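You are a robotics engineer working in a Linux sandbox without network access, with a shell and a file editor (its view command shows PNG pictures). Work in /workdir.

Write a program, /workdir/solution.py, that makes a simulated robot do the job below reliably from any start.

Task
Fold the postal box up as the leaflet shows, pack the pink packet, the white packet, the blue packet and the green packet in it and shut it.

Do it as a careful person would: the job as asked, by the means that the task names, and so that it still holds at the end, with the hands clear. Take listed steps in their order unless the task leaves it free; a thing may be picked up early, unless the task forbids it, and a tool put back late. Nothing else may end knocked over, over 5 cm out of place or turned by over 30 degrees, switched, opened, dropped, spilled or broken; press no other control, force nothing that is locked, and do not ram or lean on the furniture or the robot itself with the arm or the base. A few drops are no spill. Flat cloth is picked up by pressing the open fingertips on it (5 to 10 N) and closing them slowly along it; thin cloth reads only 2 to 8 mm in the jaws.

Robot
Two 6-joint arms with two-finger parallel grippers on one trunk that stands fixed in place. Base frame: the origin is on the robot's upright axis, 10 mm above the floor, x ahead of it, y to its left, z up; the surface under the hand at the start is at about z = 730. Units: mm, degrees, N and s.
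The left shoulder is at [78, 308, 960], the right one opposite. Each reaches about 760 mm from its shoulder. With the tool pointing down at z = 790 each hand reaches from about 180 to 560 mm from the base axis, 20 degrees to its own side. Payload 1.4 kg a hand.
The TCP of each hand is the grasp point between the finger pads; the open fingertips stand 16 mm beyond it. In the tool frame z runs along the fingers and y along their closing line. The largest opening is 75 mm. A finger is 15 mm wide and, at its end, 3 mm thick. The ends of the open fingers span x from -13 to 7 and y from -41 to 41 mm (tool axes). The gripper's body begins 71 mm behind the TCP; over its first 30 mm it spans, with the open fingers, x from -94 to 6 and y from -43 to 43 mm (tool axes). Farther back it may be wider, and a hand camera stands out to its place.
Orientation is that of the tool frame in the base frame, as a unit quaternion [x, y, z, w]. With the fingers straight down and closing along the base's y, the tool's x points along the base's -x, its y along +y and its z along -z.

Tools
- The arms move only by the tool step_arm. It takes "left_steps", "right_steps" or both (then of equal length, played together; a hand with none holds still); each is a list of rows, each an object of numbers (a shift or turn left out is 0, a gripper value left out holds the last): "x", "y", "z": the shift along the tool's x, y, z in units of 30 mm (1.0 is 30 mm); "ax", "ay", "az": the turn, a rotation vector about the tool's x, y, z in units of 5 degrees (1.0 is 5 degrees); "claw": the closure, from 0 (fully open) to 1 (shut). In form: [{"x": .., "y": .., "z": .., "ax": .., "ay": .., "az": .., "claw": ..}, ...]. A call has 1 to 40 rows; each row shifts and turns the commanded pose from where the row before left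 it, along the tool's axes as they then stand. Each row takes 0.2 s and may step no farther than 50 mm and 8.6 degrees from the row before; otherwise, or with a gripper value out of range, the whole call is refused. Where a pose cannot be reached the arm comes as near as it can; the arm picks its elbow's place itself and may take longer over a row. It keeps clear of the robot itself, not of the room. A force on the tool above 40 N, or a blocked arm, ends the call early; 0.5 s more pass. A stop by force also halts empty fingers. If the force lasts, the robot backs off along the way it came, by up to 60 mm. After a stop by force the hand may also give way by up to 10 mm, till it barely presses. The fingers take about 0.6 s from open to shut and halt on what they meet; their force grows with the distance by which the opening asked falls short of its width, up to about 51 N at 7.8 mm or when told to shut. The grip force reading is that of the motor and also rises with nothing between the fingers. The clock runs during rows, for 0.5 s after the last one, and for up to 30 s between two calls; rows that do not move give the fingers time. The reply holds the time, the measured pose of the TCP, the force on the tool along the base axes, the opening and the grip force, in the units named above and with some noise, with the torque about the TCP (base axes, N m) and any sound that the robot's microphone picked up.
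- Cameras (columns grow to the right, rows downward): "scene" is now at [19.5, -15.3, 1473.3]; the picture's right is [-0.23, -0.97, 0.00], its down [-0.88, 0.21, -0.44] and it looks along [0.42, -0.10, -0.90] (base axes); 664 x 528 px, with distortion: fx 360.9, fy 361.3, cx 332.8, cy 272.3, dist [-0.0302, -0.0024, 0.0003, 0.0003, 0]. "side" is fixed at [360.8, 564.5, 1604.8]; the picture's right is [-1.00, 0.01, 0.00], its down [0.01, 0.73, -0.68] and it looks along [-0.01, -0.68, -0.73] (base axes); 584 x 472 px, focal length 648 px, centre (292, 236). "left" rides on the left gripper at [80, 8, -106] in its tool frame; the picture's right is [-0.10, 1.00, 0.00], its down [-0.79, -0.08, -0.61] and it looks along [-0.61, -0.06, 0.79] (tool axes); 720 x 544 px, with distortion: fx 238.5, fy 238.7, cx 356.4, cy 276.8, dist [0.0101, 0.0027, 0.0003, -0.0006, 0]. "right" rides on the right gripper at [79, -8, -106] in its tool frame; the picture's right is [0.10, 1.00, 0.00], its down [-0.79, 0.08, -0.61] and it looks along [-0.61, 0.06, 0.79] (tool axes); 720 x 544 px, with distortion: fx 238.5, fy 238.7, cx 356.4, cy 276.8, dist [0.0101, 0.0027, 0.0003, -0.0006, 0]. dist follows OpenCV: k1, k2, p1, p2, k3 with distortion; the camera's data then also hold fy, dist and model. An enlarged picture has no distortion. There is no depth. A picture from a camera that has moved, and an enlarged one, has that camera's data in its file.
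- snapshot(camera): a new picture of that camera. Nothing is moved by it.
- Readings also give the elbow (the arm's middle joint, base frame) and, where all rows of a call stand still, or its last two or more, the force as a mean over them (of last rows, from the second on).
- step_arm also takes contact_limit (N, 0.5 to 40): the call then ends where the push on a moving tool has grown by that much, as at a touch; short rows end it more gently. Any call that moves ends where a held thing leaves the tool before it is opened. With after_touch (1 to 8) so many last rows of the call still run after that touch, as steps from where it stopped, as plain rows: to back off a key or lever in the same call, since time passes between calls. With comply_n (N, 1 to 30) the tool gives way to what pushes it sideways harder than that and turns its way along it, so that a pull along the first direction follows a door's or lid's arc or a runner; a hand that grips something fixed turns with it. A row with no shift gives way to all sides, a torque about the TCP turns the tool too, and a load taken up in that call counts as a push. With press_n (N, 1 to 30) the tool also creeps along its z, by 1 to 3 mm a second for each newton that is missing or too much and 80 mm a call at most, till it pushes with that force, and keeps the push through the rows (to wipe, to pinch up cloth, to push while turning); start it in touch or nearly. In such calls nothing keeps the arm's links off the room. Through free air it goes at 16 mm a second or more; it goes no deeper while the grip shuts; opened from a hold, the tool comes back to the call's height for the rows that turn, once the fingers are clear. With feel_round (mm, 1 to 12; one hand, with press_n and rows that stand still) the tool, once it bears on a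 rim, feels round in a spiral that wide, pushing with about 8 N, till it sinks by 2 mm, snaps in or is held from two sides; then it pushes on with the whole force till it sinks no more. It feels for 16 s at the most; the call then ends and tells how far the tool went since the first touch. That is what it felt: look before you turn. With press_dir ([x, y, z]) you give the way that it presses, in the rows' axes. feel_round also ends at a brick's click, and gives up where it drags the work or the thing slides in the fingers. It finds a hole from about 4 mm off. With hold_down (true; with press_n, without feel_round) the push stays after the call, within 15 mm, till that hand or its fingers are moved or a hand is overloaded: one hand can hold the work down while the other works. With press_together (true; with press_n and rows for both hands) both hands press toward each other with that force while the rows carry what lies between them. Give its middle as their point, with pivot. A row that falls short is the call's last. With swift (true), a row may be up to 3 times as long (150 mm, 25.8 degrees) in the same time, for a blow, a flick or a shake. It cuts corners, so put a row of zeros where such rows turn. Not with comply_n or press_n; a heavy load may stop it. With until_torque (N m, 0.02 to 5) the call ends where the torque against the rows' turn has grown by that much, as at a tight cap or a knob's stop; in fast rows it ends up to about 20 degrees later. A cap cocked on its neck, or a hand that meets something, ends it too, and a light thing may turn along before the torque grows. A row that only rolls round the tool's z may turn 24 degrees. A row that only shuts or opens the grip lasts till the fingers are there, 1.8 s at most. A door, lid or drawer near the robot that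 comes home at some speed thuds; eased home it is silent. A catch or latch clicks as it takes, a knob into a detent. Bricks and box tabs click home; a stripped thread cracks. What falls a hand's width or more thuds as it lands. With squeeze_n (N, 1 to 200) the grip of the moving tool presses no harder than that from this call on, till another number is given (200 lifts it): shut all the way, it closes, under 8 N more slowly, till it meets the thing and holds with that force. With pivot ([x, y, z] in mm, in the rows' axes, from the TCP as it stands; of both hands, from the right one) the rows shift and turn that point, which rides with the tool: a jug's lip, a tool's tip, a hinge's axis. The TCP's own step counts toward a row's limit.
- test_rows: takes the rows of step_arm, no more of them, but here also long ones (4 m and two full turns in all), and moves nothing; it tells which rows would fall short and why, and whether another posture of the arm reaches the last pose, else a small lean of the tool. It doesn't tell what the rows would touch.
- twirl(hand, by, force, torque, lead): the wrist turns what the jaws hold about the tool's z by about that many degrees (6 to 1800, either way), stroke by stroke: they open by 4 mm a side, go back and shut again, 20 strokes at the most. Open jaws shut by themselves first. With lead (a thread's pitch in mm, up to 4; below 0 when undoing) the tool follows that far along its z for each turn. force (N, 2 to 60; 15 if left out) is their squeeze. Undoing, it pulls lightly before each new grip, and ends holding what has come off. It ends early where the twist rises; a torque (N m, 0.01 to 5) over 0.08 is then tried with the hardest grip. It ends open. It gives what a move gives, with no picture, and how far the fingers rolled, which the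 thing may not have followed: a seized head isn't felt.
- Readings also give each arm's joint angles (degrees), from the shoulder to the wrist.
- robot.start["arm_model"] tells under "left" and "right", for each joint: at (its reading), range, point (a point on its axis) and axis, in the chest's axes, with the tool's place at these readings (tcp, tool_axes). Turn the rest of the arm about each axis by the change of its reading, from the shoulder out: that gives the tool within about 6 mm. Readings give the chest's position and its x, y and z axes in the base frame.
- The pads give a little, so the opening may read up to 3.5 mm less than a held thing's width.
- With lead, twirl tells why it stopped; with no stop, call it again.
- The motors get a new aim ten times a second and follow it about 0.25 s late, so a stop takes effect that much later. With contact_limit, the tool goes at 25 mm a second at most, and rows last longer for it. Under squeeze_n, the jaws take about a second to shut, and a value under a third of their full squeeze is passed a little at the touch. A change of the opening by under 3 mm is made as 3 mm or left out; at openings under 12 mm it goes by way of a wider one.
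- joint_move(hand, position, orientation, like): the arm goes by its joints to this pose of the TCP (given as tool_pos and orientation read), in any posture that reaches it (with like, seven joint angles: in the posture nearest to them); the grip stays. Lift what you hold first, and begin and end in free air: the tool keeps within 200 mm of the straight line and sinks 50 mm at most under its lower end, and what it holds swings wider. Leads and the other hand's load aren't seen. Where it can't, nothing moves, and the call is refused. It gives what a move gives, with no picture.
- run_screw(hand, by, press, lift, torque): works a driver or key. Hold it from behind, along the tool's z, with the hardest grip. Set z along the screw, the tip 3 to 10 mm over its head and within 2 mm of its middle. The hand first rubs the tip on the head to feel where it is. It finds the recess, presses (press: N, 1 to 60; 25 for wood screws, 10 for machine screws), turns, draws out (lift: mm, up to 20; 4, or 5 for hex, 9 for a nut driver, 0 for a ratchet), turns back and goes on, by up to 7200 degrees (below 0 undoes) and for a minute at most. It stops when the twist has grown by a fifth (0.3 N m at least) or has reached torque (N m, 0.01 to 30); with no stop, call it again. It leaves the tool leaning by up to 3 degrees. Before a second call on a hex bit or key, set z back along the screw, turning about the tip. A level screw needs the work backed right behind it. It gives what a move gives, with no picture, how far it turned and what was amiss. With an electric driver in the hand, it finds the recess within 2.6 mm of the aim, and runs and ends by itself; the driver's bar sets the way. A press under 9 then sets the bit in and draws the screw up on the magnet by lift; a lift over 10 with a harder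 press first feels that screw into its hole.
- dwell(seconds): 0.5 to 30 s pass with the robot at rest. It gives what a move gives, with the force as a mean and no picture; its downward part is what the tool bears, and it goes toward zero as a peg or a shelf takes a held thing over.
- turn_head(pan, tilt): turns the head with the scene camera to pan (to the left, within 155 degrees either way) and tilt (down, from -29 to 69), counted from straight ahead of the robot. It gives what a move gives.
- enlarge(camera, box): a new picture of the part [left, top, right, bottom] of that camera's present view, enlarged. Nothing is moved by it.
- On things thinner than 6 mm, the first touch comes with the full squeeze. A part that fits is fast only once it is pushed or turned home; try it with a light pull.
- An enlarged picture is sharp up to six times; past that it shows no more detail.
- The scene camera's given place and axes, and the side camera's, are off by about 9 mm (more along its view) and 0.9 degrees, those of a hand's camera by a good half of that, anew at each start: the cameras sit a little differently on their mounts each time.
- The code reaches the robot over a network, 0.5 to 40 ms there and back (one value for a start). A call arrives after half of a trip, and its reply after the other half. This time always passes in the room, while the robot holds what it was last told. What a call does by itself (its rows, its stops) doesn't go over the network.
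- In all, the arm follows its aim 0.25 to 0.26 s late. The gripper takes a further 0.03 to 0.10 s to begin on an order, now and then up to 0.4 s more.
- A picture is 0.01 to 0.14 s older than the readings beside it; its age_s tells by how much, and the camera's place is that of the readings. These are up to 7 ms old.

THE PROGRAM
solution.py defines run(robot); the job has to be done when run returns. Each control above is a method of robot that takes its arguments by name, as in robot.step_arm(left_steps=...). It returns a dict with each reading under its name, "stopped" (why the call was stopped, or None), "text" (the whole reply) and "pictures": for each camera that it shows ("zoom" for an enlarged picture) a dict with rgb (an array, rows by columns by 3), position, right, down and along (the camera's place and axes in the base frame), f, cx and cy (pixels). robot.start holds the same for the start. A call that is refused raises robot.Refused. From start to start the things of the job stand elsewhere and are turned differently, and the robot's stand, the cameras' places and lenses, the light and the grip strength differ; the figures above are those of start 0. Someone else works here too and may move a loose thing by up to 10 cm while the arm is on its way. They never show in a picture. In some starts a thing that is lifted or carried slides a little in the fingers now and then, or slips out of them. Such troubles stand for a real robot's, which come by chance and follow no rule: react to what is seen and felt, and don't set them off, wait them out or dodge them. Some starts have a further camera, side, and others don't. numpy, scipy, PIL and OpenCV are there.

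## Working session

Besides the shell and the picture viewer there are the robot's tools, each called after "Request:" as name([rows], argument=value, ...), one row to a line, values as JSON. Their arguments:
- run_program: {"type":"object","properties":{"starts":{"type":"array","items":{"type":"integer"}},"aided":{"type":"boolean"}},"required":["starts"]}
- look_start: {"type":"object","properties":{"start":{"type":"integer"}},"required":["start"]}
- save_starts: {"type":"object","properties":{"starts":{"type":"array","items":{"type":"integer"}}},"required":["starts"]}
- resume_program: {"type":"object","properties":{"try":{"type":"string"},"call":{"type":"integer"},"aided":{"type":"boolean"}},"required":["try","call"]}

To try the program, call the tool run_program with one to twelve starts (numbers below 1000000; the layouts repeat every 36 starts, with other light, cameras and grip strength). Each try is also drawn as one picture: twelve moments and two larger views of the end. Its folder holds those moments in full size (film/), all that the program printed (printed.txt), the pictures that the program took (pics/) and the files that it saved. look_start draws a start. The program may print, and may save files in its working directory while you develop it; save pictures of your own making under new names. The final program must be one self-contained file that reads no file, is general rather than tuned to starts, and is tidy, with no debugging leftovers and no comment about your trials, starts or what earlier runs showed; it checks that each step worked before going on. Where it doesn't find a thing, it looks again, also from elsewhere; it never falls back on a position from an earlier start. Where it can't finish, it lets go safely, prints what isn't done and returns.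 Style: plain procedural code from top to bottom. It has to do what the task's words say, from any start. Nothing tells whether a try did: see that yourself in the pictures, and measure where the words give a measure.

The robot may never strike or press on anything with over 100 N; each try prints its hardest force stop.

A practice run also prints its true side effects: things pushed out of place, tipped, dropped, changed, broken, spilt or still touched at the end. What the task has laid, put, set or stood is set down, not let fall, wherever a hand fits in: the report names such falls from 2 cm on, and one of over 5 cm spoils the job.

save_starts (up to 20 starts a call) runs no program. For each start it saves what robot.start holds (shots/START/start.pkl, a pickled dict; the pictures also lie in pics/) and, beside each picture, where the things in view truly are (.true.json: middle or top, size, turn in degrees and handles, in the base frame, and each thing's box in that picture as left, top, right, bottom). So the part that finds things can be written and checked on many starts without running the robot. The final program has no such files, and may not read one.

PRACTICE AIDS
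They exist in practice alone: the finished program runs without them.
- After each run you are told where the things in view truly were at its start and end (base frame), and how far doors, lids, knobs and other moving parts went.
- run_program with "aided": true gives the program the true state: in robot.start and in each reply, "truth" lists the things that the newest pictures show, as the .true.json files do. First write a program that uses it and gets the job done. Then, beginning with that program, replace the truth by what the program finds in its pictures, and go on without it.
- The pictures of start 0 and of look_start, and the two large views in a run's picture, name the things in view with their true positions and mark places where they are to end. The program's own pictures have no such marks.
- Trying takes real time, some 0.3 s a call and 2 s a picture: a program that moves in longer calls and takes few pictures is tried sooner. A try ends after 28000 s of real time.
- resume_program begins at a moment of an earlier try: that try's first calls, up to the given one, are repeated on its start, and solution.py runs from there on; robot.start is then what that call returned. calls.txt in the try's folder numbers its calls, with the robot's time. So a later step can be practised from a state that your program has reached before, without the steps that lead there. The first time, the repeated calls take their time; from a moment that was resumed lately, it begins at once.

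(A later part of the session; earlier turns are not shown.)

```bash
cd /workdir; ls; ls src dev; wc -l src/*; cat solution.py; cat dev/harness.py
```

```text
dev
pics
runs
shots
solution.py
src
start0
dev:
a.png
b.png
base0.py
c.png
cal25.pkl
cal25b.pkl
dry.py
ed.py
exp.py
h_fold_hook.py
harness.py
hinges.py
kin0.py
m0.png
m1.png
m2.png
mont.py
o
ortho.py
rect.py
src_063
steps.py
summ.py
t.py
t1.py
t2.py
t3.py
t_find.py
t_map.py
tr.py
vis0.py

src:
a_geometry.py
b_box.py
c_camera.py
d_move.py
e_room.py
f_start.py
h_fold.py
i_pack.py
j_arrange.py
k_job.py
  182 src/a_geometry.py
   99 src/b_box.py
  174 src/c_camera.py
  109 src/d_move.py
  257 src/e_room.py
  152 src/f_start.py
  470 src/h_fold.py
   39 src/i_pack.py
  122 src/j_arrange.py
  138 src/k_job.py
 1742 total
exec(open('/workdir/dev/harness.py').read())
def run(robot):
    robot=begin(robot,83,582)
    try:
        S['tries']=1
        fold_front();checkpoint('front');S['trace']=0
    except GiveUp as e: log('GIVEUP',e)
# dev harness: loads src/*.py into one namespace, logs calls, checkpoints state
import glob,pickle,os,sys,time,copy
import numpy as np
np.set_printoptions(precision=1,suppress=True,linewidth=200)
for _f in sorted(glob.glob('/workdir/src/[a-z]_*.py')): exec(compile(open(_f).read(),_f,'exec'))
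_out=[None]
def log(*a):
    a=[round(float(x),1) if isinstance(x,(float,np.floating)) else x for x in a]
    if _out[0]: print(f"[{S['robot'].n}]",*a,file=_out[0],flush=True)
    else: print(*a)
class Log:
    def __init__(s,robot,n=0):
        s.r=robot;s.start=robot.start;s.Refused=robot.Refused;s.n=n;s.truth=robot.start.get('truth');s.folds={};s.box=None
        s.f=open('log.pkl','wb');pickle.dump((n,'start',{},robot.start),s.f)
    def __getattr__(s,n):
        def f(**k):
            s.n+=1
            r=getattr(s.r,n)(**k);pickle.dump((s.n,n,k,r),s.f);s.f.flush();s.truth=r.get('truth')
            s.folds.update(truefolds(s.truth or []));s.box=truebox(s.truth or []) or s.box
            for l in r['text'].split('\n'):
                if 'sound' in l or 'click' in l or 'heard' in l or 'short' in l: log('TEXT',l)
            return r
        return f
def readlog(p):
    out=[]
    with open(rundir(p)+'/log.pkl','rb') as f:
        while True:
            try: out.append(pickle.load(f))
            except EOFError: return out
def rundir(p):
    r,s=p if isinstance(p,tuple) else (p,'*')
    return glob.glob(f'/workdir/runs/{int(r):03d}_start{s}')[0]
def checkpoint(name):
    pickle.dump((S['robot'].n,{k:v for k,v in S.items() if k!='robot'}),open(f'ck_{name}.pkl','wb'));log('CHECKPOINT',name)
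def load(run,name):
    n,st=pickle.load(open(f'{rundir(run)}/ck_{name}.pkl','rb'));S.update(st);S['trace']=0;S.setdefault('unsure',set());return n
def begin(robot,run=None,name=None):
    _out[0]=open('o.txt','w')
    n=load(run,name) if run else 0
    S['robot']=Log(robot,n)
    return S['robot']
NAMES={'front wall':'front','wall top':'top','inner wall':'inner','back wall':'back','lid flap':'flap','left lid wing':'left wing','right lid wing':'right wing'}
def truefolds(things):
    return {NAMES.get(t['name'][11:],t['name'][11:]):t['now'] for t in things if 'now' in t and t['name'].startswith('postal box')}
def truebox(things):
    t=[t for t in things if t['name']=='postal box']
    return (t[0]['centre'],t[0]['yaw']-90,t[0]['tilt']) if t else None
def zoom(at,half=110):
    pic=S['scene_picture'];x,y=to_pixels(pic,carry(inv(S['scene']),at)).astype(int).tolist()
    return S['robot'].enlarge(camera='scene',box=[x-half,y-int(half*.79),x+half,y+int(half*.79)])
def tell(msg='',cam=None):
    r=S['robot'].snapshot(camera=cam) if cam else zoom(carry(S['box'],[-30,0,40]),130)
    log(msg,truebox(r['truth']),sf(truefolds(r['truth'])))
    return r
DOWN=turn(1,180)
def ori(heading,lean,side=0,roll=0):
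    # box frame; fingers lean toward heading by lean; roll 0: camera side faces heading
    return turn(2,heading)@turn(1,-lean)@turn(0,side)@turn(0,180)@turn(2,roll)
def at(p,R): return S['box']@shift(np.array(p,float))@R
def here(h): return (inv(S['box'])@tip_pose(h))[:3,3]
def jm(h,q):
    if np.shape(q)==(4,4): q=tip_joints(h,q)
    assert joint_room(q)>-8,q
    a=S['want'][h];n=int(np.abs(q-a).max()/6)+1
    follow(h,np.linspace(a,q,n+1)[1:])
def st(h,m=''): log(m,h,'tip',here(h),'want',(inv(S['box'])@tip_pose(h,S['want'][h]))[:3,3],'dq',S['q'][h]-S['want'][h],'F',S['box'][:3,:3].T@S['reply'][h+'_ft_force'],S['width'][h],S['reply'][h+'_finger_force'])
PARK=np.array([-45,10,80,80,90,0.])
def bf(*f): return S['box'][:3,:3]@f
def sync(r):
    c,yaw,_=truebox(r['truth']);S['box']=flat_pose(c[0],c[1],yaw)
def truth_state(things):
    S.setdefault('folds',{n:0. for n in CREASES});S.setdefault('packets',{});S.setdefault('obstacles',[])
    S['folds'].update(truefolds(things))
    if truebox(things): c,yaw,_=truebox(things);S['box']=flat_pose(c[0],c[1],yaw)
    for t in things:
        if t['name']=='packet':
            n=min(PACKETS,key=lambda n:norm(np.sort(PACKETS[n])-np.sort(t['size'])));S['packets'][n]=flat_pose(*t['centre'][:2],t['yaw'])
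def true_leaflet(t):
    F=flat_pose(*t['centre'][:2],t['yaw'])
    if F[:2,1]@F[:2,3]<0: F=F@turn(2,180)
    return [(F@shift(0,-96,0)@turn(0,60)@shift(0,152,-60),(210,152,60))]
def see(msg=''):
    r=tell(msg);truth_state(r['truth'])
def sidez(half=120,at=(0,0,40)):
    x,y=to_pixels(S['side_picture'],carry(inv(S['side'])@S['box'],at)).astype(int).tolist()
    return S['robot'].enlarge(camera='side',box=[max(x-half,0),max(0,y-int(half*.8)),min(x+half,583),min(471,y+int(half*.8))])
def felt(h):
    q=S['q'][h];J=np.array([force_lead(h,q[None],f)[0] for f in np.eye(3)]).T
    w=1/np.array([.3,.8,.7,.5,.5,.5])
    return S['box'][:3,:3].T@np.linalg.lstsq(J*w[:,None],(aimed_joints(h)-q)*w,rcond=None)[0]
def trace(move,i):
    if S.get('trace'):
        h=move['hand'];t=S['robot'].truth or [];f=truefolds(t);b=truebox(t)
        R=lambda v:' '.join(f'{x:.0f}' for x in v)
        log(i,' '.join(f"{short(k)} {v[i]:.0f}/{f.get(k,np.nan):.0f}" for k,v in move['folds'].items()),' '.join(f'{short(k)} {f.get(k,np.nan):.0f}' for k in S.get('watch',())),'| err',R(here(h)-move['tips'][i][:3,3]),'| F',R(felt(h)),'w',R([S['width'][h],S['reply'][h+'_finger_force']]),'| box',R(flat_numbers(inv(S['box'])@S['T']@flat_pose(*b[0][:2],b[1]))) if b else '',b and b[2])
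def short(k): return ''.join(w[0] for w in k.split()).upper() if ' ' in k else k
def sf(f): return ' '.join(f'{short(k)} {f[k]:.0f}' for k in CREASES if abs(f.get(k,0))>.6)
def seeall(msg=''):
    for p,h in (((100,0,30),70),((-100,0,30),70),((-115,0,10),25),((-250,0,30),70)):
        try: truth_state(sidez(h,p)['truth'])
        except Exception as e: pass
    log(msg,flat_numbers(S['box']),sf(S['folds']))
def spantrace(move,roll,width):
    if S.get('trace'):
        h=move['hand'];t=S['robot'].truth or [];f=truefolds(t);b=truebox(t)
        R=lambda v:' '.join(f'{x:.0f}' for x in v)
        T=inv(S['box']@move['bearing'])@tip_pose(h)@inv(move['lie'])@shift(0,-S['width'][h]/2,0)
        log(' '.join(f"{short(k)} {f.get(k,np.nan):.0f}" for k in list(move['folds'])+list(S.get('watch',()))),'| roll',R([roll,unmotion(T)[3]]),'at',R(T[:3,3]),'| F',R(move['bearing'][:3,:3].T@felt(h)),'w',R([width,S['width'][h],S['reply'][h+'_finger_force']]),'| box',R(flat_numbers(inv(S['box'])@S['T']@flat_pose(*b[0][:2],b[1]))) if b else '')
def why(moves,n=8):
    ms=within_reach(moves);log('why: reach',len(ms),'of',len(moves))
    for m in ms[:n]:
        sp=measure_room(m);balls=robot_balls(m['hand'],m['path'],m['widths'])
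        blocks=work_blocks(S['box']@m.get('boxes',EYE),m.get('folds'))
        near=balls[...,4:,:];out=[]
        g={k:block_gaps(near,*b) for k,b in blocks.items()};g['table']=near[...,2]-near[...,3]
        for k,x in g.items():
            out.append((1.5*x[:,:BODY-4].min()-3,k+' body',np.unravel_index(x[:,:BODY-4].argmin(),x[:,:BODY-4].shape)))
            if k not in m['touch']: out.append((3*x[:,BODY-4:].min()-3,k+' finger',x[:,BODY-4:].min(1).argmin()))
        for k,b in zip(('plate','mast','leaflet','o2','o3'),trunk_blocks()+S['obstacles']):
            x=block_gaps(near,*b);out.append((x.min()-8,k,np.unravel_index(x.argmin(),x.shape)))
        w=min(out,key=lambda o:o[0])
        log('  ',m['hand'],'score',m['score'],'spare',sp,'|',w[0],w[1],np.array(w[2]),m['path'][len(m['path'])//2])
def seeback():
    # back fold from the lid's true middle
    for p in ((-230,0,50),(-130,0,130)):
        t=sidez(40,p)['truth'];truth_state(t)
        for x in t:
            if x['name']=='postal box lid':
                c=carry(inv(S['box']),np.array(x['centre'])-(0,0,S['table_z']));a=np.arange(-5,110,.5)
                P=(crease_frame('lid',{'back':a})@(0,86.5,0,1))[:,:3];S['folds']['back']=a[norm(P-c,axis=1).argmin()];log('back',S['folds']['back'],'lid',S['folds']['lid']);return
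def history(run,*names):
    last=None
    for n,c,k,r in readlog(run):
        f=truefolds(r.get('truth') or []);v=tuple(round(f[x]) if x in f else None for x in names)
        if v!=last and any(x is not None for x in v): print(n,c[:4],''.join(x[0] for x in k if x.endswith('_steps')),*['-' if x is None else x for x in v],end=' | ');last=v
    print()
def rejoin(robot,run,name,call):
    # resume at a moment without a checkpoint
    robot=begin(robot,run,name);robot.n=call
    if robot.start['truth']:
        take_readings(robot.start);S['want']=dict(S['q']);S['aim']={h:read_tcp(robot.start,h) for h in SIDE};S['unsure']=set(SIDE)
    seeall();park(*SIDE);return robot
def towto(*p):
    tow(choose(tow_moves(['front','left side','right side'],between(EYE,inv(S['box'])@flat_pose(*p),40,10))));park(*SIDE);see()

def gather(names):
    box=S['robot'].box
    return dict(S['robot'].folds),box and S.get('T',EYE)@flat_pose(*box[0][:2],box[1])
def true_look(picture,moved):
    if S['robot'].start.get('truth') is None: S['tl']=({},None,moved);return
    got,box=gather(moved);S['tl']=(got,box,moved)
    with open('looks.pkl','ab') as f: pickle.dump(dict(n=S['robot'].n,picture=picture,moved=moved,scene=S['scene'],box=S['box'],folds=dict(S['folds']),packets=dict(S['packets']),true=got,truebox=box),f)
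    if S.get('cheat',1): S['folds'].update({k:v for k,v in got.items() if k in moved or abs(v-S['folds'][k])>3})
def after_look(agreement,share):
    got,box,moved=S.pop('tl')
    pickle.dump((S['robot'].n,{k:v for k,v in S.items() if k!='robot'}),open(f'ck_{S["robot"].n}.pkl','wb'))
    log('look',flat_numbers(S['box']).round(),'err',box is not None and flat_numbers(inv(box)@S['box']),f'{agreement:.2f} {share:.2f}',' '.join(f"{short(k)} {S['folds'][k]:.0f}/{got.get(k,np.nan):.0f}" for k in CREASES if k in moved or abs(got.get(k,np.nan)-S['folds'][k])>4))
```

```bash
cd /workdir; cat src/k_job.py
```

```text
# ---------------------------------------------------------------- the job, step by step

LOCKED = {"front": 90, "top": 78, "inner": 102, "left side": 89, "right side": 89, "left front ear": 90, "right front ear": 90}


def springs_back_to(bent):
    """About where a crease comes to rest after it was bent that far."""
    return max(0.6 * (bent - 13), 0)


def survey(robot):
    wake(robot)
    find_blank()
    if robot.start.get("truth") is not None: S["T"] = S["box"] @ inv(gather([])[1])
    look_at_packets()
    map_table(S["scene_picture"], colour_maps(S["scene_picture"]))
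    for hand in SIDE:
        calibrate(hand)


def fold_up(name, least, wanted):
    """With one hand, lift a panel off the table and over-bend it until it stays at about the wanted angle."""
    misses = 0
    while (now := S["folds"][name]) < least:
        if now < 29:
            moves = lift_moves(name, (-2, -1.2, -2.8)[misses % 3])
            lift(arrange(lambda: choose(moves)))
            S["folds"][name] = 0.75 * now + 18
        else:
            moves = nip_moves(name, min(wanted / 0.6 + 18 + 6 * misses, 150 if "side" in name else 175))
            nip(move := arrange(lambda: choose(moves)))
            S["folds"][name] = max(springs_back_to(move["folds"][name].max() - 8), now)
        look(name)
        misses += S["folds"][name] < now + 5
        if misses > 8:
            raise GiveUp(f"the {name} does not stay up")


def fold_ear(name):
    for end in (148, 152, 156, 160, 160):
        if S["folds"][name] > 69:
            return
        angles = np.linspace(S["folds"][name], end, 10)
        up = np.sign(crease_frame(name)[2, 0])
        moves = push_moves(name, {name: angles}, crease_moment(name, angles) / 36, [(2 * up, 36), (10 * up, 36)], (0, 0.5))
        holds = floor_holds(grid((-170, -50, 50, 120), (-40, 40)), 12)
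        push(arrange(lambda: choose(moves, holds)))
        S["folds"][name] = springs_back_to(end - 5)
        look(name, PANELS[name][0])
    raise GiveUp(f"the {name} does not stay in")


def square_sides():
    """A side that leans out holds its ears too high. A grip from above stands it up again."""
    for name in ("left side", "right side"):
        if S["folds"][name] < 76:
            tow(arrange(lambda: choose(tow_moves([name], [EYE])), 10))
            look(name)


def fold_sides():
    """The side that is easier to reach comes first; the box can then be towed by it."""
    ratings = {name: (choose(lift_moves(name)) or {"score": -99})["score"] for name in ("right side", "left side")}
    for name in sorted(ratings, key=ratings.get, reverse=True):
        fold_up(name, 78, 85)


def fold_front():
    holds = floor_holds(grid((-55, -25), (-40, 0, 40)), 18)
    for _ in range(S.get("tries", 10)):
        square_sides()
        front, top, inner = (S["folds"][name] for name in ("front", "top", "inner"))
        if front < 30 and top + inner < 55:
            fold_up("inner", 12 - 2 * front - top, 18)
            moves = raise_moves()
            push(arrange(lambda: choose(moves, holds), 10))
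            S["folds"].update(front=56, top=max(top, 4), inner=max(inner, 24))
        elif top + inner < 55:
            moves = crease_moves()
            lead_panel(arrange(lambda: choose(moves, holds), 15))
            S["folds"].update(front=48, top=55, inner=15)
        else:
            moves = roll_moves()
            locked = roll_front(arrange(lambda: choose(moves, holds), 15))
            S["folds"].update(LOCKED if locked else {"front": 51, "top": 52, "inner": 40})
        look("front", "top", "inner")
        if S["folds"]["front"] > 82:
            return
    raise GiveUp("the front wall's tabs do not lock")


def fold_lid_parts():
    """The wings and the flap are creased while the lid still lies flat, where it can be pressed on."""
    fold_up("flap", 50, 58)
    for name in ("right wing", "left wing"):
        fold_up(name, 86, 95)


def fold_back():
    holds = floor_holds(grid((0, 20, 45), (-30, 0, 30)), 14, {"back": 90, "lid": 18})
    for _ in range(6):
        for name in ("left back ear", "right back ear"):
            fold_ear(name)
        if S["folds"]["back"] > 20:
            return
        if S["folds"]["back"] < 9:
            moves = hoist_moves(42)
            lead_panel(arrange(lambda: choose(moves, holds), 15))
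            S["folds"]["back"] = 13
        else:
            moves = back_moves()
            push(arrange(lambda: choose(moves, holds), 0))
            S["folds"]["back"] = 27
        look("back", "lid")
    raise GiveUp("the back wall does not come up")


def pack(name):
    for _ in range(6):
        look_at_packets()
        if is_packed(name):
            return
        taken = [(inv(S["box"]) @ pose)[:3, 3] for pose in S["packets"].values()]
        slots = [slot for slot in SLOTS if norm(taken - slot[:3, 3], axis=1).min() > 45]
        pose = S["packets"][name]
        carry_packet(arrange(lambda: choose(carry_moves(name, pose, slots)), -10))
    raise GiveUp(f"the {name} packet is not in the box")


def shut_lid():
    for _ in range(S.get("tries", 4)):
        swings = swing_moves(), stop_holds(1, {"back": 90, "lid": 62})
        tucks = tuck_moves(), stop_holds(-1, {"back": 90, "lid": 70})
        shut(arrange(lambda: plan_shutting(swings, tucks), 5))
        look("back", "lid", "flap")
        if S["folds"]["back"] + S["folds"]["lid"] > 174:
            return
    raise GiveUp("the lid does not stay shut")
```

```bash
cd /workdir; cat src/h_fold.py
```

```text
# ---------------------------------------------------------------- folding

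def pointing(heading, lean=0.0):
    """Fingers down, camera toward heading, leaning by lean within the fingers' own plane (positive:
    the camera rises). The lower corner of the fingertips lies at the origin."""
    return turn(2, heading) @ turn(1, -lean) @ turn(0, 180) @ shift(np.interp(lean, (-4, 4), (-6, 4)), 0, 0)


def floor_holds(places, press=16.0, folds=None):
    """Ways to hold the box down with the shut fingertips on flat card."""
    holds = []
    for hand, (x, y), heading, lean, roll in product(SIDE, places, range(0, 360, 30), (-40, -20, 0, 20), (-35, -18, 0, 18, 35)):
        tip = shift(x, y, CARD) @ turn(2, heading) @ turn(0, roll) @ pointing(0, lean)
        holds.append(make_move(hand, [shift(0, 0, 65) @ tip, shift(0, 0, 8) @ tip, tip, tip], 0,
                               ("table", "floor", "back", "lid"), np.hypot(lean + 10, roll) * press / 60,
                               [(0, 0, 0)] * 3 + [(0, 0, -press)], folds=folds))
    return holds


def stop_holds(end, folds):
    """Ways to set the shut fingertips against the front (end = 1) or back (-1) wall, from outside."""
    holds = []
    for hand, y, lie in product(SIDE, (0, -25, 25), LIES):
        if end * lie[0, 2] < -0.4:
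            edges = carry(lie, FINGER_EDGES)
            off = -(end * edges[edges[:, 2] < 14, 0]).min()
            tip = shift(end * (93.1 + off), y, 36) @ lie
            holds.append(make_move(hand, [shift(45 * end, 0, 45) @ tip, shift(12 * end, 0, 0) @ tip, tip, tip], 0, LID,
                                   off + abs(y) / 4, [(0, 0, 0)] * 3 + [(-0.4 * end, 0, 0)], folds=folds, lead=0.0))
    return holds


def take_hold(hold):
    if hold:
        begin_move(hold)
        for i, step in ((1, 12), (2, 2.5), (3, 4)):
            if not go_through(hold, i, i, step):
                break


def leave_hold(hold):
    if hold:
        slide(hold["hand"], tip_pose(hold["hand"]))
        slide(hold["hand"], S["box"] @ hold["tips"][0], 10)


def wall_grips(name, angle, places=(0, -45, 45), leans=(-35, -20, -5, 10), out=22):
    """Fingertip pose and cost of each way to hold a panel from above at that angle."""
    return [(crease_frame(name, {name: angle}) @ shift(along, out, 3.4 * (name == "front")) @ turn(0, -90)
             @ pointing(heading, lean), abs(lean + 5) / 4 + abs(along) / 15)
            for along, heading, lean in product(places, (0, 180), leans)]


def tow_moves(names, way):
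    """Take a standing wall, which brings it upright, and lead the box through the poses of way (counted from where it is)."""
    boxes = np.array([EYE, EYE, *way, way[-1]])
    lifts = shift(np.outer([55, *[0] * (len(boxes) - 2), 55], (0, 0, 1)))
    return [make_move(hand, lifts @ boxes @ grip, np.interp(S["folds"][name], (58, 85), (75, 36)), FRONT + tuple(names), cost,
                      boxes=boxes, name=name)
            for hand in SIDE for name in names for grip, cost in wall_grips(name, 91)]


def tow(move):
    hand, last = move["hand"], len(move["tips"]) - 1
    park(OTHER[hand])
    begin_move(move)
    if go_through(move, 1, 1, 8):
        set_jaws(hand, 0, squeeze_n=25)
        go_through(move, 2, last - 1, 5, jaws=0)
    set_jaws(hand, 36, squeeze_n=200)
    slide(hand, shift(0, 0, 55) @ tip_pose(hand))
    S["box"] = S["box"] @ move["boxes"][-1]
    S["folds"][move["name"]] = min(S["folds"][move["name"]] + 12, max(S["folds"][move["name"]], 80))


def panel_length(name):
    """How far a panel stands out from its crease, without tabs."""
    return carry(inv(CREASES[name]), np.insert(PANELS[name][3], 2, 0, 1))[:, 1].max() - 2.9 * (name == "inner")


def span_moves(name, inside, rows, press):
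    """Moves in which one fingertip bears on the flat card, inside mm from a crease, and the other finger works
    the panel from outside. A row: roll of the hand about that fingertip, opening, and the panel's angle."""
    rolls, widths, angles = np.array([rows[0]] * 3 + rows + [rows[-1]], float).T
    crease = crease_frame(name, {name: 0})
    aside = max(inside + panel_length(name) * np.cos(np.radians(angles[0])) - 63, 0)
    lifts = shift([(0, aside, 60), (0, aside, 10), *[(0, 0, 0)] * len(rows), (0, aside, 5), (0, aside, 55)])
    spans = lifts @ turn(0, rolls) @ shift(np.outer(widths / 2, (0, 1, 0)))
    forces = [(0, 0, 0)] * 3 + [(0, 0, -press)] * (len(rows) - 1) + [(0, 0, 0)] * 2
    moves = []
    for hand, along, heading, lean in product(SIDE, (0, -25, 25), (0, 180), (-30, -18, -8, -1, 16, 30)):
        bearing, lie = crease @ shift(along, -inside, CARD / 2), pointing(heading, lean)
        moves.append(make_move(hand, bearing @ spans @ lie, widths, ("table", PANELS[name][0], name, "front"),
                               abs(lean) / 4 + abs(along) / 15, forces, finger=0.8 * np.cos(np.radians(heading)),
                               folds={name: angles}, bearing=bearing, lie=lie, rolls=rolls))
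    return moves


def lift_moves(name, dip=-2.0, roll=44):
    """Close the jaws on the edge of a panel that lies low, the outer finger dipping to it, and roll the hand inward."""
    start, length = S["folds"][name], panel_length(name)
    across = length * np.cos(np.radians(start))
    inside = 61 - across if start > 10 else 4 if name == "inner" else 12
    span = inside + across
    rows = [(dip, 75, start), (dip, span, start), (roll / 2, span - 5, start + 0.8 * roll), (roll, across, start + 12 + roll),
            (0, span + 8, start + 20)]
    return span_moves(name, inside, rows, 25 if start < 15 else 20)


def nip_moves(name, end):
    """Nip a standing panel down toward the card that it hangs on."""
    start, length = S["folds"][name], panel_length(name)
    inside, out = min(length + 9, 72 - length * np.cos(np.radians(start))), 0.62 * length
    angles = np.linspace(start, min(end, np.interp(inside - length, (-12, 0, 6), (120, 150, 180))), 10)
    edge, tip = ((r - 1.5j) * np.exp(1j * np.radians(angles)) + inside - 1.5j for r in (length, out))
    rolls = np.radians(np.clip(np.degrees(np.angle(tip)), -2, np.clip(0.8 * (angles - 55), -2, 36)))
    widths = np.maximum((tip * np.exp(-1j * rolls)).real, (edge * np.exp(-1j * rolls)).real)
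    rows = list(zip(np.degrees(rolls), widths, angles))
    rest = max(start, 0.6 * (angles[-1] - 13))
    return span_moves(name, inside, [(rows[0][0], 75, start)] + rows + [(25, 40, rest + 30), (15, 72, rest)], 17)


def land(move):
    """Set the fingertips down on their place and press. Where they come down amiss, do it again."""
    hand, goal = move["hand"], S["box"] @ move["tips"][2]
    begin_move(move)
    move["offset"] = np.zeros(3)
    for _ in range(4):
        slide(hand, shift(move["offset"]) @ S["box"] @ move["tips"][1], 12)
        slide(hand, shift(move["offset"] + [(0, 0, 7), (0, 0, -4)]) @ goal, 2.5)
        miss = (tip_pose(hand) - goal)[:3, 3] * (1, 1, 0)
        log("land", S["box"][:3, :3].T @ (tip_pose(hand) - goal)[:3, 3])
        if norm(miss) < 4:
            break
        move["offset"] -= 0.7 * miss
    forces = np.outer((0.1, 0.25, 0.45, 0.7, 1), S["box"][:3, :3] @ move["forces"][3])
    return follow(hand, [tip_joints(hand, shift(move["offset"]) @ goal)] * 5, forces,
                  (0, move.get("finger", 0) * move["widths"][3] / 2, 0))


def span_to(move, roll, width, inward=0.0, share=1.0, rows=3, **options):
    """Roll the hand about its bearing fingertip, and shift it to suit that opening."""
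    hand, bearing = move["hand"], shift(move["offset"]) @ S["box"] @ move["bearing"]
    goal = tip_joints(hand, bearing @ turn(0, roll) @ shift(0, width / 2, 0) @ move["lie"])
    load = np.r_[bearing[:3, :3] @ (0, -inward, move["forces"][3][2]), 0, share * np.sign(move["finger"]) * width / 2, 0]
    loads, move["load"] = np.linspace(move.get("load", load), load, rows + 1)[1:], load
    ok = np.isfinite(goal).all() and follow(hand, np.linspace(S["want"][hand], goal, rows + 1)[1:], loads[:, :3], loads[:, 3:], **options)
    spantrace(move, roll, width)
    return ok


def leave_span(move):
    """Let the panel spring back while the fingertip still bears on the card, then rise."""
    hand = move["hand"]
    span_to(move, move["rolls"][-1], move["widths"][-1], rows=8, jaws=(S["width"][hand], move["widths"][-1]), squeeze_n=200)
    follow(hand, np.linspace(aimed_joints(hand), S["q"][hand], 4)[1:])
    slide(hand, S["box"] @ move["tips"][-2:], 8)


def lift(move):
    """The jaws are not told to shut, or the inner finger would slide on across the crease."""
    hand, press, dip, across = move["hand"], -move["forces"][3][2], move["rolls"][0], move["widths"][6]
    log("lift", hand, move["score"])
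    park(*SIDE)
    if land(move):
        span_to(move, dip, move["widths"][4], 1, 0.75, 5, jaws=(75, move["widths"][4] - 5), squeeze_n=press)
        span_to(move, dip, S["width"][hand], 0.22 * press, 0.9, 5, jaws=across)
        for roll in (1, 6, *np.linspace(15, move["rolls"].max(), 4)):
            inward, share = 0.22 * press - roll / 20, min(1 + roll / 60, 1.2)
            if S["width"][hand] < across - 7 or not span_to(move, roll, S["width"][hand], inward, share, 5, jaws=across - min(roll / 2.5, 9)):
                break
    leave_span(move)


def nip(move):
    hand = move["hand"]
    log("nip", hand, move["score"])
    park(*SIDE)
    if land(move):
        for roll, width in zip(move["rolls"][4:-3], move["widths"][4:-3]):
            if not span_to(move, roll, width, 3, np.interp(width, (25, 40), (0, 0.8)), jaws=(S["width"][hand], width - 1), squeeze_n=20):
                break
    leave_span(move)


def list_finger_edges():
    """Points along the four long edges of the shut fingers."""
    depth = np.r_[0:30:1.5, 30:71:4]
    half = np.interp(depth, (0, 28, 70), (2, 6, 24))
    back = np.interp(depth, (0, 48, 60, 68), (-5, -48, -65, -92))
    return np.vstack([np.c_[x + 0 * depth, y, -depth] for x in (7, back) for y in (half, -half)])


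FINGER_EDGES = list_finger_edges()
LIES = np.array([turn(2, toward) @ turn(1, tilt) @ turn(2, spin - toward) @ turn(0, 180)
                 for tilt, every in ((0, 360), (18, 60), (35, 30), (50, 30), (65, 30))
                 for toward in range(0, 360, every) for spin in range(0, 360, 30)])


def crease_moment(name, degrees):
    """Rough moment (N mm) with which a crease resists being bent on to that angle."""
    length = np.ptp(carry(inv(CREASES[name]), np.c_[PANELS[name][3], np.zeros(len(PANELS[name][3]))])[:, 0])
    rest = S["folds"][name]
    return 1.14 * length * np.clip((degrees - rest) / (19 + 0.52 * rest), 0, 1)


def push_moves(name, folds, pushes, spots, shares=(0,), touch=()):
    """Push on a panel's outer face with the shut fingertips while the folds go through the given angles.
    A spot is counted along and out from the crease; the hand turns by a share of what the panel turns."""
    frames = crease_frame(name, folds)
    count = len(frames)
    corners = carry(inv(CREASES[name]), np.c_[PANELS[name][3], np.zeros(len(PANELS[name][3]))])
    low, high = corners.min(0), corners.max(0)
    forces = np.vstack([np.zeros((2, 3)), np.reshape(pushes, (-1, 1)) * frames[:, :3, 2], np.zeros((2, 3))])
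    padded = {key: np.r_[angles[0], angles[0], angles, angles[-1], angles[-1]] for key, angles in folds.items()}
    moves = []
    for share, (along, out) in product(shares, spots):
        spins = [motion(np.r_[0, 0, 0, share * unmotion(frame @ inv(frames[count // 2]))[3:]]) for frame in frames]
        lies = np.array(spins) @ LIES[:, None]
        lies = lies[lies[:, :, 2, 2].max(1) < 0]
        x, y, z = np.moveaxis(np.swapaxes(frames[:, :3, :3], 1, 2) @ lies[..., :3, :3] @ FINGER_EDGES.T, -2, 0)
        out = np.reshape(out, (-1, 1))
        over = (x + along > low[0]) & (x + along < high[0]) & (y + out > low[1]) & (y + out < high[1])
        off = np.where(over, z, 0).max(-1)
        tips = shift((frames @ (along, 0, -CARD / 2, 1))[:, :3] + out * frames[:, :3, 1] - off[..., None] * frames[:, :3, 2]) @ lies
        backward = unit(-frames[0, :3, 2] * (1, 1, frames[0, 2, 2] < 0) - 0.5 * tips[:, 0, :3, 2] * (1, 1, 0))
        before = shift((12 + 14 * max(frames[0, 2, 2], 0)) * backward) @ tips[:, 0]
        after = shift(-15 * frames[-1, :3, 2]) @ tips[:, -1] @ shift(0, 0, -10)
        tips = np.concatenate([np.stack([shift(0, 0, 25) @ before @ shift(0, 0, -25), before], 1), tips,
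                               np.stack([after, shift(0, 0, 30) @ after @ shift(0, 0, -25)], 1)], 1)
        sunk = np.maximum(1.5 - (tips[..., 2, :3] @ FINGER_EDGES.T).min(-1) - tips[..., 2, 3], 0)
        tips[..., 2, 3] += sunk
        across = norm(np.cross(tips[..., :3, 2], forces), axis=-1).max(1)
        costs = 1.5 * off.max(1) + 2 * across + 3 * sunk.max(1) + abs(along - spots[0][0]) / 15
        moves += [make_move(hand, tip, 0, ("table", name, *touch), cost, forces, folds=padded)
                  for tip, cost, worst in zip(tips, costs, off.max(1)) if worst < 18 for hand in SIDE]
    return moves


def bear_through(move, first, last, jaws=None, floating=()):
    """Play poses one at a time, adding to the aims what the joints were held back by."""
    hand, hold = move["hand"], move.get("hold")
    lead, braced, misses = np.zeros(6), np.zeros(3), [0]
    jaws = np.broadcast_to(move["widths"] if jaws is None else jaws, len(move["tips"]))
    aims = S["aim"]
    for i in list(range(first, last + 1)) + [last]:
        brace = -0.6 * move["forces"][i] * (1, 1, 0)
        if hold:
            place = S["want"][hold["hand"]]
            yielded = "lead" in hold and norm((tip_pose(hold["hand"]) - tip_pose(hold["hand"], place))[:3, 3]) > 2.5
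            if yielded:
                hold["lead"] = np.clip(hold["lead"] + 0.8 * (place - S["q"][hold["hand"]]), -MOST_LEAD, MOST_LEAD)
            if yielded or aims is not S["aim"] or norm(brace - braced) > 0.6 + 0.05 * norm(hold["forces"][-1]):
                braced, aims = brace, S["aim"]
                follow(hold["hand"], [place], S["box"][:3, :3] @ (hold["forces"][-1] + brace), lead=hold.get("lead", 0.0))
        path = tip_joints(hand, S["box"] @ move["tips"][i:i + 1])
        if not follow(hand, path, S["box"][:3, :3] @ move["forces"][i], lead=lead, jaws=jaws[i]):
            return False
        if i in floating:
            rise = tip_pose(hand)[2, 3] - move["tips"][i][2, 3]
            path = tip_joints(hand, shift(0, 0, rise) @ S["box"] @ move["tips"][i:i + 1])
        lead = np.clip(lead + 0.8 * (path[0] - S["q"][hand]), -MOST_LEAD, MOST_LEAD)
        trace(move, i)
        misses.append(norm((tip_pose(hand) - tip_pose(hand, path[0]))[:3, 3]))
        if min(misses[-2:]) > 13 and i not in floating:
            return False
    return True


def push(move):
    log("push", move["hand"], move["score"])
    take_hold(move["hold"])
    begin_move(move)
    last = len(move["tips"]) - 3
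    done = go_through(move, 1, 1, 10) and bear_through(move, 2, last)
    go_through(move, last + 1, last + 2, 6)
    leave_hold(move["hold"])
    return done


FRONT = ("table", "front", "top", "inner", "left front ear", "right front ear")


def on_inner_wall(front, top, inner, out):
    return carry(crease_frame("inner", {"front": front, "top": top, "inner": inner}), (0, out, -CARD / 2))[[0, 2]]


def front_moves(rows):
    """Moves across the front wall. A row: x and z of the inner fingertip, outward tilt of the hand, opening,
    push along x and z, and the three folds."""
    x, z, tilt, width, fx, fz, front, top, inner = np.array(rows, float).T
    spans = shift(np.c_[x, 0 * x, z]) @ turn(1, tilt) @ shift(np.outer(width, (0.5, 0, 0)))
    return [make_move(hand, shift(0, along, 0) @ spans @ pointing(heading, lean), width, FRONT,
                      abs(lean) / 3 + abs(along) / 5, np.c_[fx, 0 * x, fz], folds={"front": front, "top": top, "inner": inner})
            for hand, along, heading, lean in product(SIDE, (0, -22, 22), (90, -90), (-25, -12, 0, 12, 25))]


def raise_moves():
    """Get under the inner wall's edge and push until the front wall stands against the ears."""
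    front, top, inner = (S["folds"][name] for name in ("front", "top", "inner"))
    folds = {"front": np.r_[front, np.linspace(front + 7, 95, 9)], "top": top + np.r_[0, 5, [10] * 8], "inner": inner + np.r_[0, 8, [16] * 8]}
    outs = np.interp(sum(folds.values()), (15, 45, 90), (44, 36, 28))
    return push_moves("inner", folds, np.r_[0, 2, [3.2] * 8], [(0, outs), (-20, outs), (20, outs)], (0, 0.2), FRONT)


def crease_moves():
    """Grip the inner wall and the strip on top as one, and bend the front wall away under them.
    The crease between strip and front wall would otherwise stay straight, and the tabs hang too high."""
    front, slant = S["folds"]["front"], sum(S["folds"][name] for name in ("front", "top", "inner"))
    fronts, slants = np.r_[front, np.linspace(front, 8, 6), 62, 62], np.r_[slant, np.linspace(slant, 124, 6), 124, 124]
    folds = {"front": fronts, "top": slants - fronts, "inner": 0 * fronts}
    carried = crease_frame("top", folds) @ inv(crease_frame("top", {"top": slant - front}))
    forces = ((0, 0, -4) - 6 * crease_frame("front", folds)[:, :3, 2]) * np.c_[[0, 0, 0.8, 1, 0.8, 0.6, 0.6, 0, 0]]
    backs = shift(np.outer([-65, *[0] * 7, -65], (0, 0, 1)))
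    return [make_move(hand, carried @ grip @ backs, 44, FRONT, cost, forces, folds=folds, squeeze=34)
            for hand, (grip, cost) in product(SIDE, wall_grips("top", slant - front, (0, -20, 20), (-25, -12, 0, 12), 0))]


def roll_moves():
    """The outer finger stands the front wall up, and the inner one rolls the inner wall over the ears and down behind them.
    Until it is past them the front wall keeps short of upright, as it would lever the ears into the box."""
    now = np.array([S["folds"][name] for name in ("front", "top", "inner")])
    rows = []
    for front, top, inner, out, tilt, inward, down in (
            (81, 45, 20, 32, 47, 3.5, 0), (82, 48, 21, 32, 42, 3, 0), (83, 58, 27, 32, 30, 2, 3), (84, 64, 38, 32, 16, 1, 7),
            (85, 70, 50, 32, 5, 0, 11), (87, 85, 52, 32, 0, 0, 12), (90, 90, 66, 38, 0, 1, 5), (90, 90, 80, 38, 0, 1, 5),
            (90, 90, 90, 38, 0, 1, 3)):
        x, z = on_inner_wall(front, top, inner, out)
        tip = (x - 91.6 + 1j * (z - 1.5)) * np.exp(-1j * np.radians(front)) + 1.5j
        slope = np.radians(front + tilt)
        width = tip.imag / np.sin(slope) if front + tilt > 90 else ((48 - tip) * np.exp(1j * slope)).real
        rows.append((x, z, tilt, width, -inward, -down, front, top, inner))
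    start, end = on_inner_wall(*now, 30) + (12, 0), np.array(rows[0][:2])
    before = [(*start + (end - start) * (share, np.sin(share * np.pi / 2)) + (up / 2, up), *rows[0][2:4], -3 * share, 0,
               now[0] + share * (85 - now[0]), *now[1:]) for share, up in ((0, 40), (0, 0), (0.3, 0), (0.55, 0), (0.8, 0))]
    return front_moves(before + rows + [(72, z, 0, 32, 0, 0, 90, 90, 90) for z in (20, 110)])


def roll_front(move):
    """Gives whether the tabs clicked. They sink into their slots when the fingers stroke down the wall with a light squeeze."""
    hand, last = move["hand"], len(move["tips"]) - 3
    log("roll", hand, move["score"])
    take_hold(move["hold"])
    begin_move(move)
    S["clicks"] = 0
    if go_through(move, 1, 1, 10):
        bear_through(move, 2, last, floating=range(last - 4, last + 1))
        low = S["box"] @ move["tips"][last]
        for squeeze in (11, 15, 8, 19, 13, 24, 37, 37):
            set_jaws(hand, 0)
            if S["clicks"] > 1 or not 6 < S["width"][hand] < 20:
                break
            set_jaws(hand, S["width"][hand] + 1.6 - squeeze / 6.5)
            slide(hand, shift(0, 0, 24) @ low, 4, (0, 0, 0.6 * squeeze))
            slide(hand, low, 3, (0, 0, -min(squeeze, 24)))
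            log("stroke", squeeze, S["reply"][hand + "_finger_force"], S["width"][hand], tip_pose(hand)[2, 3], S["robot"].folds.get("top"))
    slide(hand, tip_pose(hand))
    set_jaws(hand, max(S["width"][hand], 32))
    slide(hand, S["box"] @ move["tips"][-1], 8)
    leave_hold(move["hold"])
    return S["clicks"] > 0


def hoist_moves(end):
    """Grip the standing flap and swing the lid with the back wall off the table, keeping both taut."""
    back, lid, flap = (S["folds"][name] for name in ("back", "lid", "flap"))
    backs = np.r_[back, np.linspace(back, end, 6), [0.35 * end] * 2]
    lids = np.maximum(lid, (0, 0, 5, 8, 10, 10, 10, 0, 0))
    moves = []
    for share in (0.6, 0.4, 0.25):
        flaps = np.r_[(flap - (1 - share) * (backs - back + lids - lid))[:-2], [flap + 4] * 2]
        folds = {"back": backs, "lid": lids, "flap": flaps}
        carried = crease_frame("flap", folds) @ inv(crease_frame("flap"))
        pulls = turn(1, backs + lids)[:, :3, :3] @ (-3.5, 0, 1.8) * np.c_[[0, 0, 0.6, 1, 1, 1, 1, 0, 0]]
        for hand, (grip, cost) in product(SIDE, wall_grips("flap", flap, (0, -30, 30), (-20, -5, 10, 25), 20)):
            tips = carried @ grip
            tips[[0, -1]] = tips[[0, -1]] @ shift(0, 0, -45)
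            moves.append(make_move(hand, tips, 36, ("flap",), cost + 40 * (0.6 - share), pulls, folds=folds, squeeze=20))
    return moves


def lead_panel(move):
    """Grip a panel, lead it through the move's poses, and ease it back before letting go."""
    hand = move["hand"]
    log("lead", hand, move["score"])
    park(*SIDE)
    take_hold(move["hold"])
    begin_move(move)
    if go_through(move, 1, 1, 6) and bear_through(move, 1, 1):
        set_jaws(hand, 0, squeeze_n=move["squeeze"])
        bear_through(move, 2, 6, jaws=0)
        go_through(move, 7, 7, 8, jaws=0)
    set_jaws(hand, move["widths"][-1])
    go_through(move, 8, 8, 8)
    leave_hold(move["hold"])


LID = ("table", "lid", "flap", "back", "front", "top", "inner")


def back_moves():
    """Push the lid from behind until the back wall stands upright."""
    back, lid = S["folds"]["back"], S["folds"]["lid"]
    folds = {"back": np.r_[np.linspace(back, 90, 8), 90], "lid": np.r_[lid, [8] * 7, 15]}
    return push_moves("lid", folds, np.r_[0, [1.5] * 8], [(0, 155), (-40, 155), (40, 155)], (0, 0.3), ("flap",))


def swing_moves():
    """Push the lid up from behind and on until it hangs over the box."""
    back, lid = S["folds"]["back"], S["folds"]["lid"]
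    folds = {"back": np.r_[np.linspace(back, 90, 7), [90] * 7], "lid": np.r_[lid, [max(lid, 12)] * 6, np.linspace(20, 62, 7)]}
    outs = np.interp(folds["back"] + folds["lid"], (75, 125), (155, 90))
    return push_moves("lid", folds, np.r_[0, 240 / outs[1:]], [(0, outs), (-25, outs), (25, outs)], (0, 0.2), ("flap",))


def tuck_moves():
    """One fingertip of the open hand holds the lid down while the other bends the flap in behind the front wall.
    A step: the lid's angle, that other fingertip's place along and under the lid, and the push on the lid."""
    steps = [(50, 205, 24, 0), (61, 205, 24, 0), (68, 205, 24, 1.6), (68, 188, 24, 1.6), (68, 180, 24, 1.6), (68, 173, 24, 1.6),
             (69, 167, 24, 1.6), (73, 167, 24, 2), (77, 167, 23, 2), (80.5, 168, 21, 2), (82, 178, 17, 3), (84, 190, 6, 4),
             (86, 200, -3, 4), (88.5, 210, -6, 4), (89, 210, -6, 4), (89, 210, -6, 0), (60, 210, -6, 0)]
    lid, along, under, down = np.array(steps).T
    flap = np.maximum(np.degrees(np.arctan2(under, along - 174.4)), S["folds"]["flap"])
    frames = crease_frame("lid", {"back": 90, "lid": lid})
    slope = np.arcsin((under + CARD / 2) / 74)
    middles = (frames @ np.c_[0 * lid, along - 37 * np.cos(slope), under - 37 * np.sin(slope), 1 + 0 * lid][..., None])[:, :3, 0]
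    spans = shift(middles) @ turn(1, np.degrees(slope) - 90 + np.r_[68, 68, lid[2:-1], 90])
    forces = frames[:, :3, 2] * down[:, None] - frames[:, :3, 1] * (crease_moment("flap", flap) / 27 * (lid < 81))[:, None]
    return [make_move(hand, shift(0, side, 0) @ spans @ pointing(heading, lean), 75, LID, abs(lean) / 3 + abs(side) / 5, forces,
                      folds={"back": 90 + 0 * lid, "lid": np.r_[62, 62, lid[2:-1], 90], "flap": flap})
            for hand, side, heading, lean in product(SIDE, (0, -25, 25), (90, -90), (-25, -12, 0, 12, 25))]


def of_hand(hand, moves):
    return [move for move in moves if move["hand"] == hand]


def plan_shutting(swings, tucks):
    """The swing for one hand, and with it the tuck for the other, each with the spare hand as a backstop."""
    folds, plans = dict(S["folds"]), []
    for hand in SIDE:
        S["folds"].update(back=90, lid=62)
        tuck = choose(of_hand(OTHER[hand], tucks[0]), tucks[1])
        S["folds"].update(folds)
        swing = tuck and choose(of_hand(hand, swings[0]), swings[1])
        if swing:
            plans.append({**swing, "tuck": tuck, "score": min(swing["score"], tuck["score"])})
    return max(plans, key=lambda plan: plan["score"], default=None)


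def shut(swing):
    tuck, stop = swing["tuck"], swing["tuck"]["hold"]
    log("shut", swing["hand"], swing["score"])
    take_hold(swing["hold"])
    begin_move(swing)
    swung = go_through(swing, 1, 1, 10) and bear_through(swing, 2, 15)
    leave_hold(swing["hold"])
    if swung:
        S["folds"].update(back=90, lid=62)
        begin_move(tuck)
        bear_through({**tuck, "hold": None}, 1, 2)
    go_through(swing, 16, 17, 8)
    if swung:
        take_hold(stop)
        if bear_through(tuck, 3, 9):
            stop["lead"] *= 0.3
            bear_through(tuck, 10, 14)
        go_through(tuck, 15, 16, 5)
        S["folds"].update(lid=90, flap=88)
        leave_hold(stop)
```

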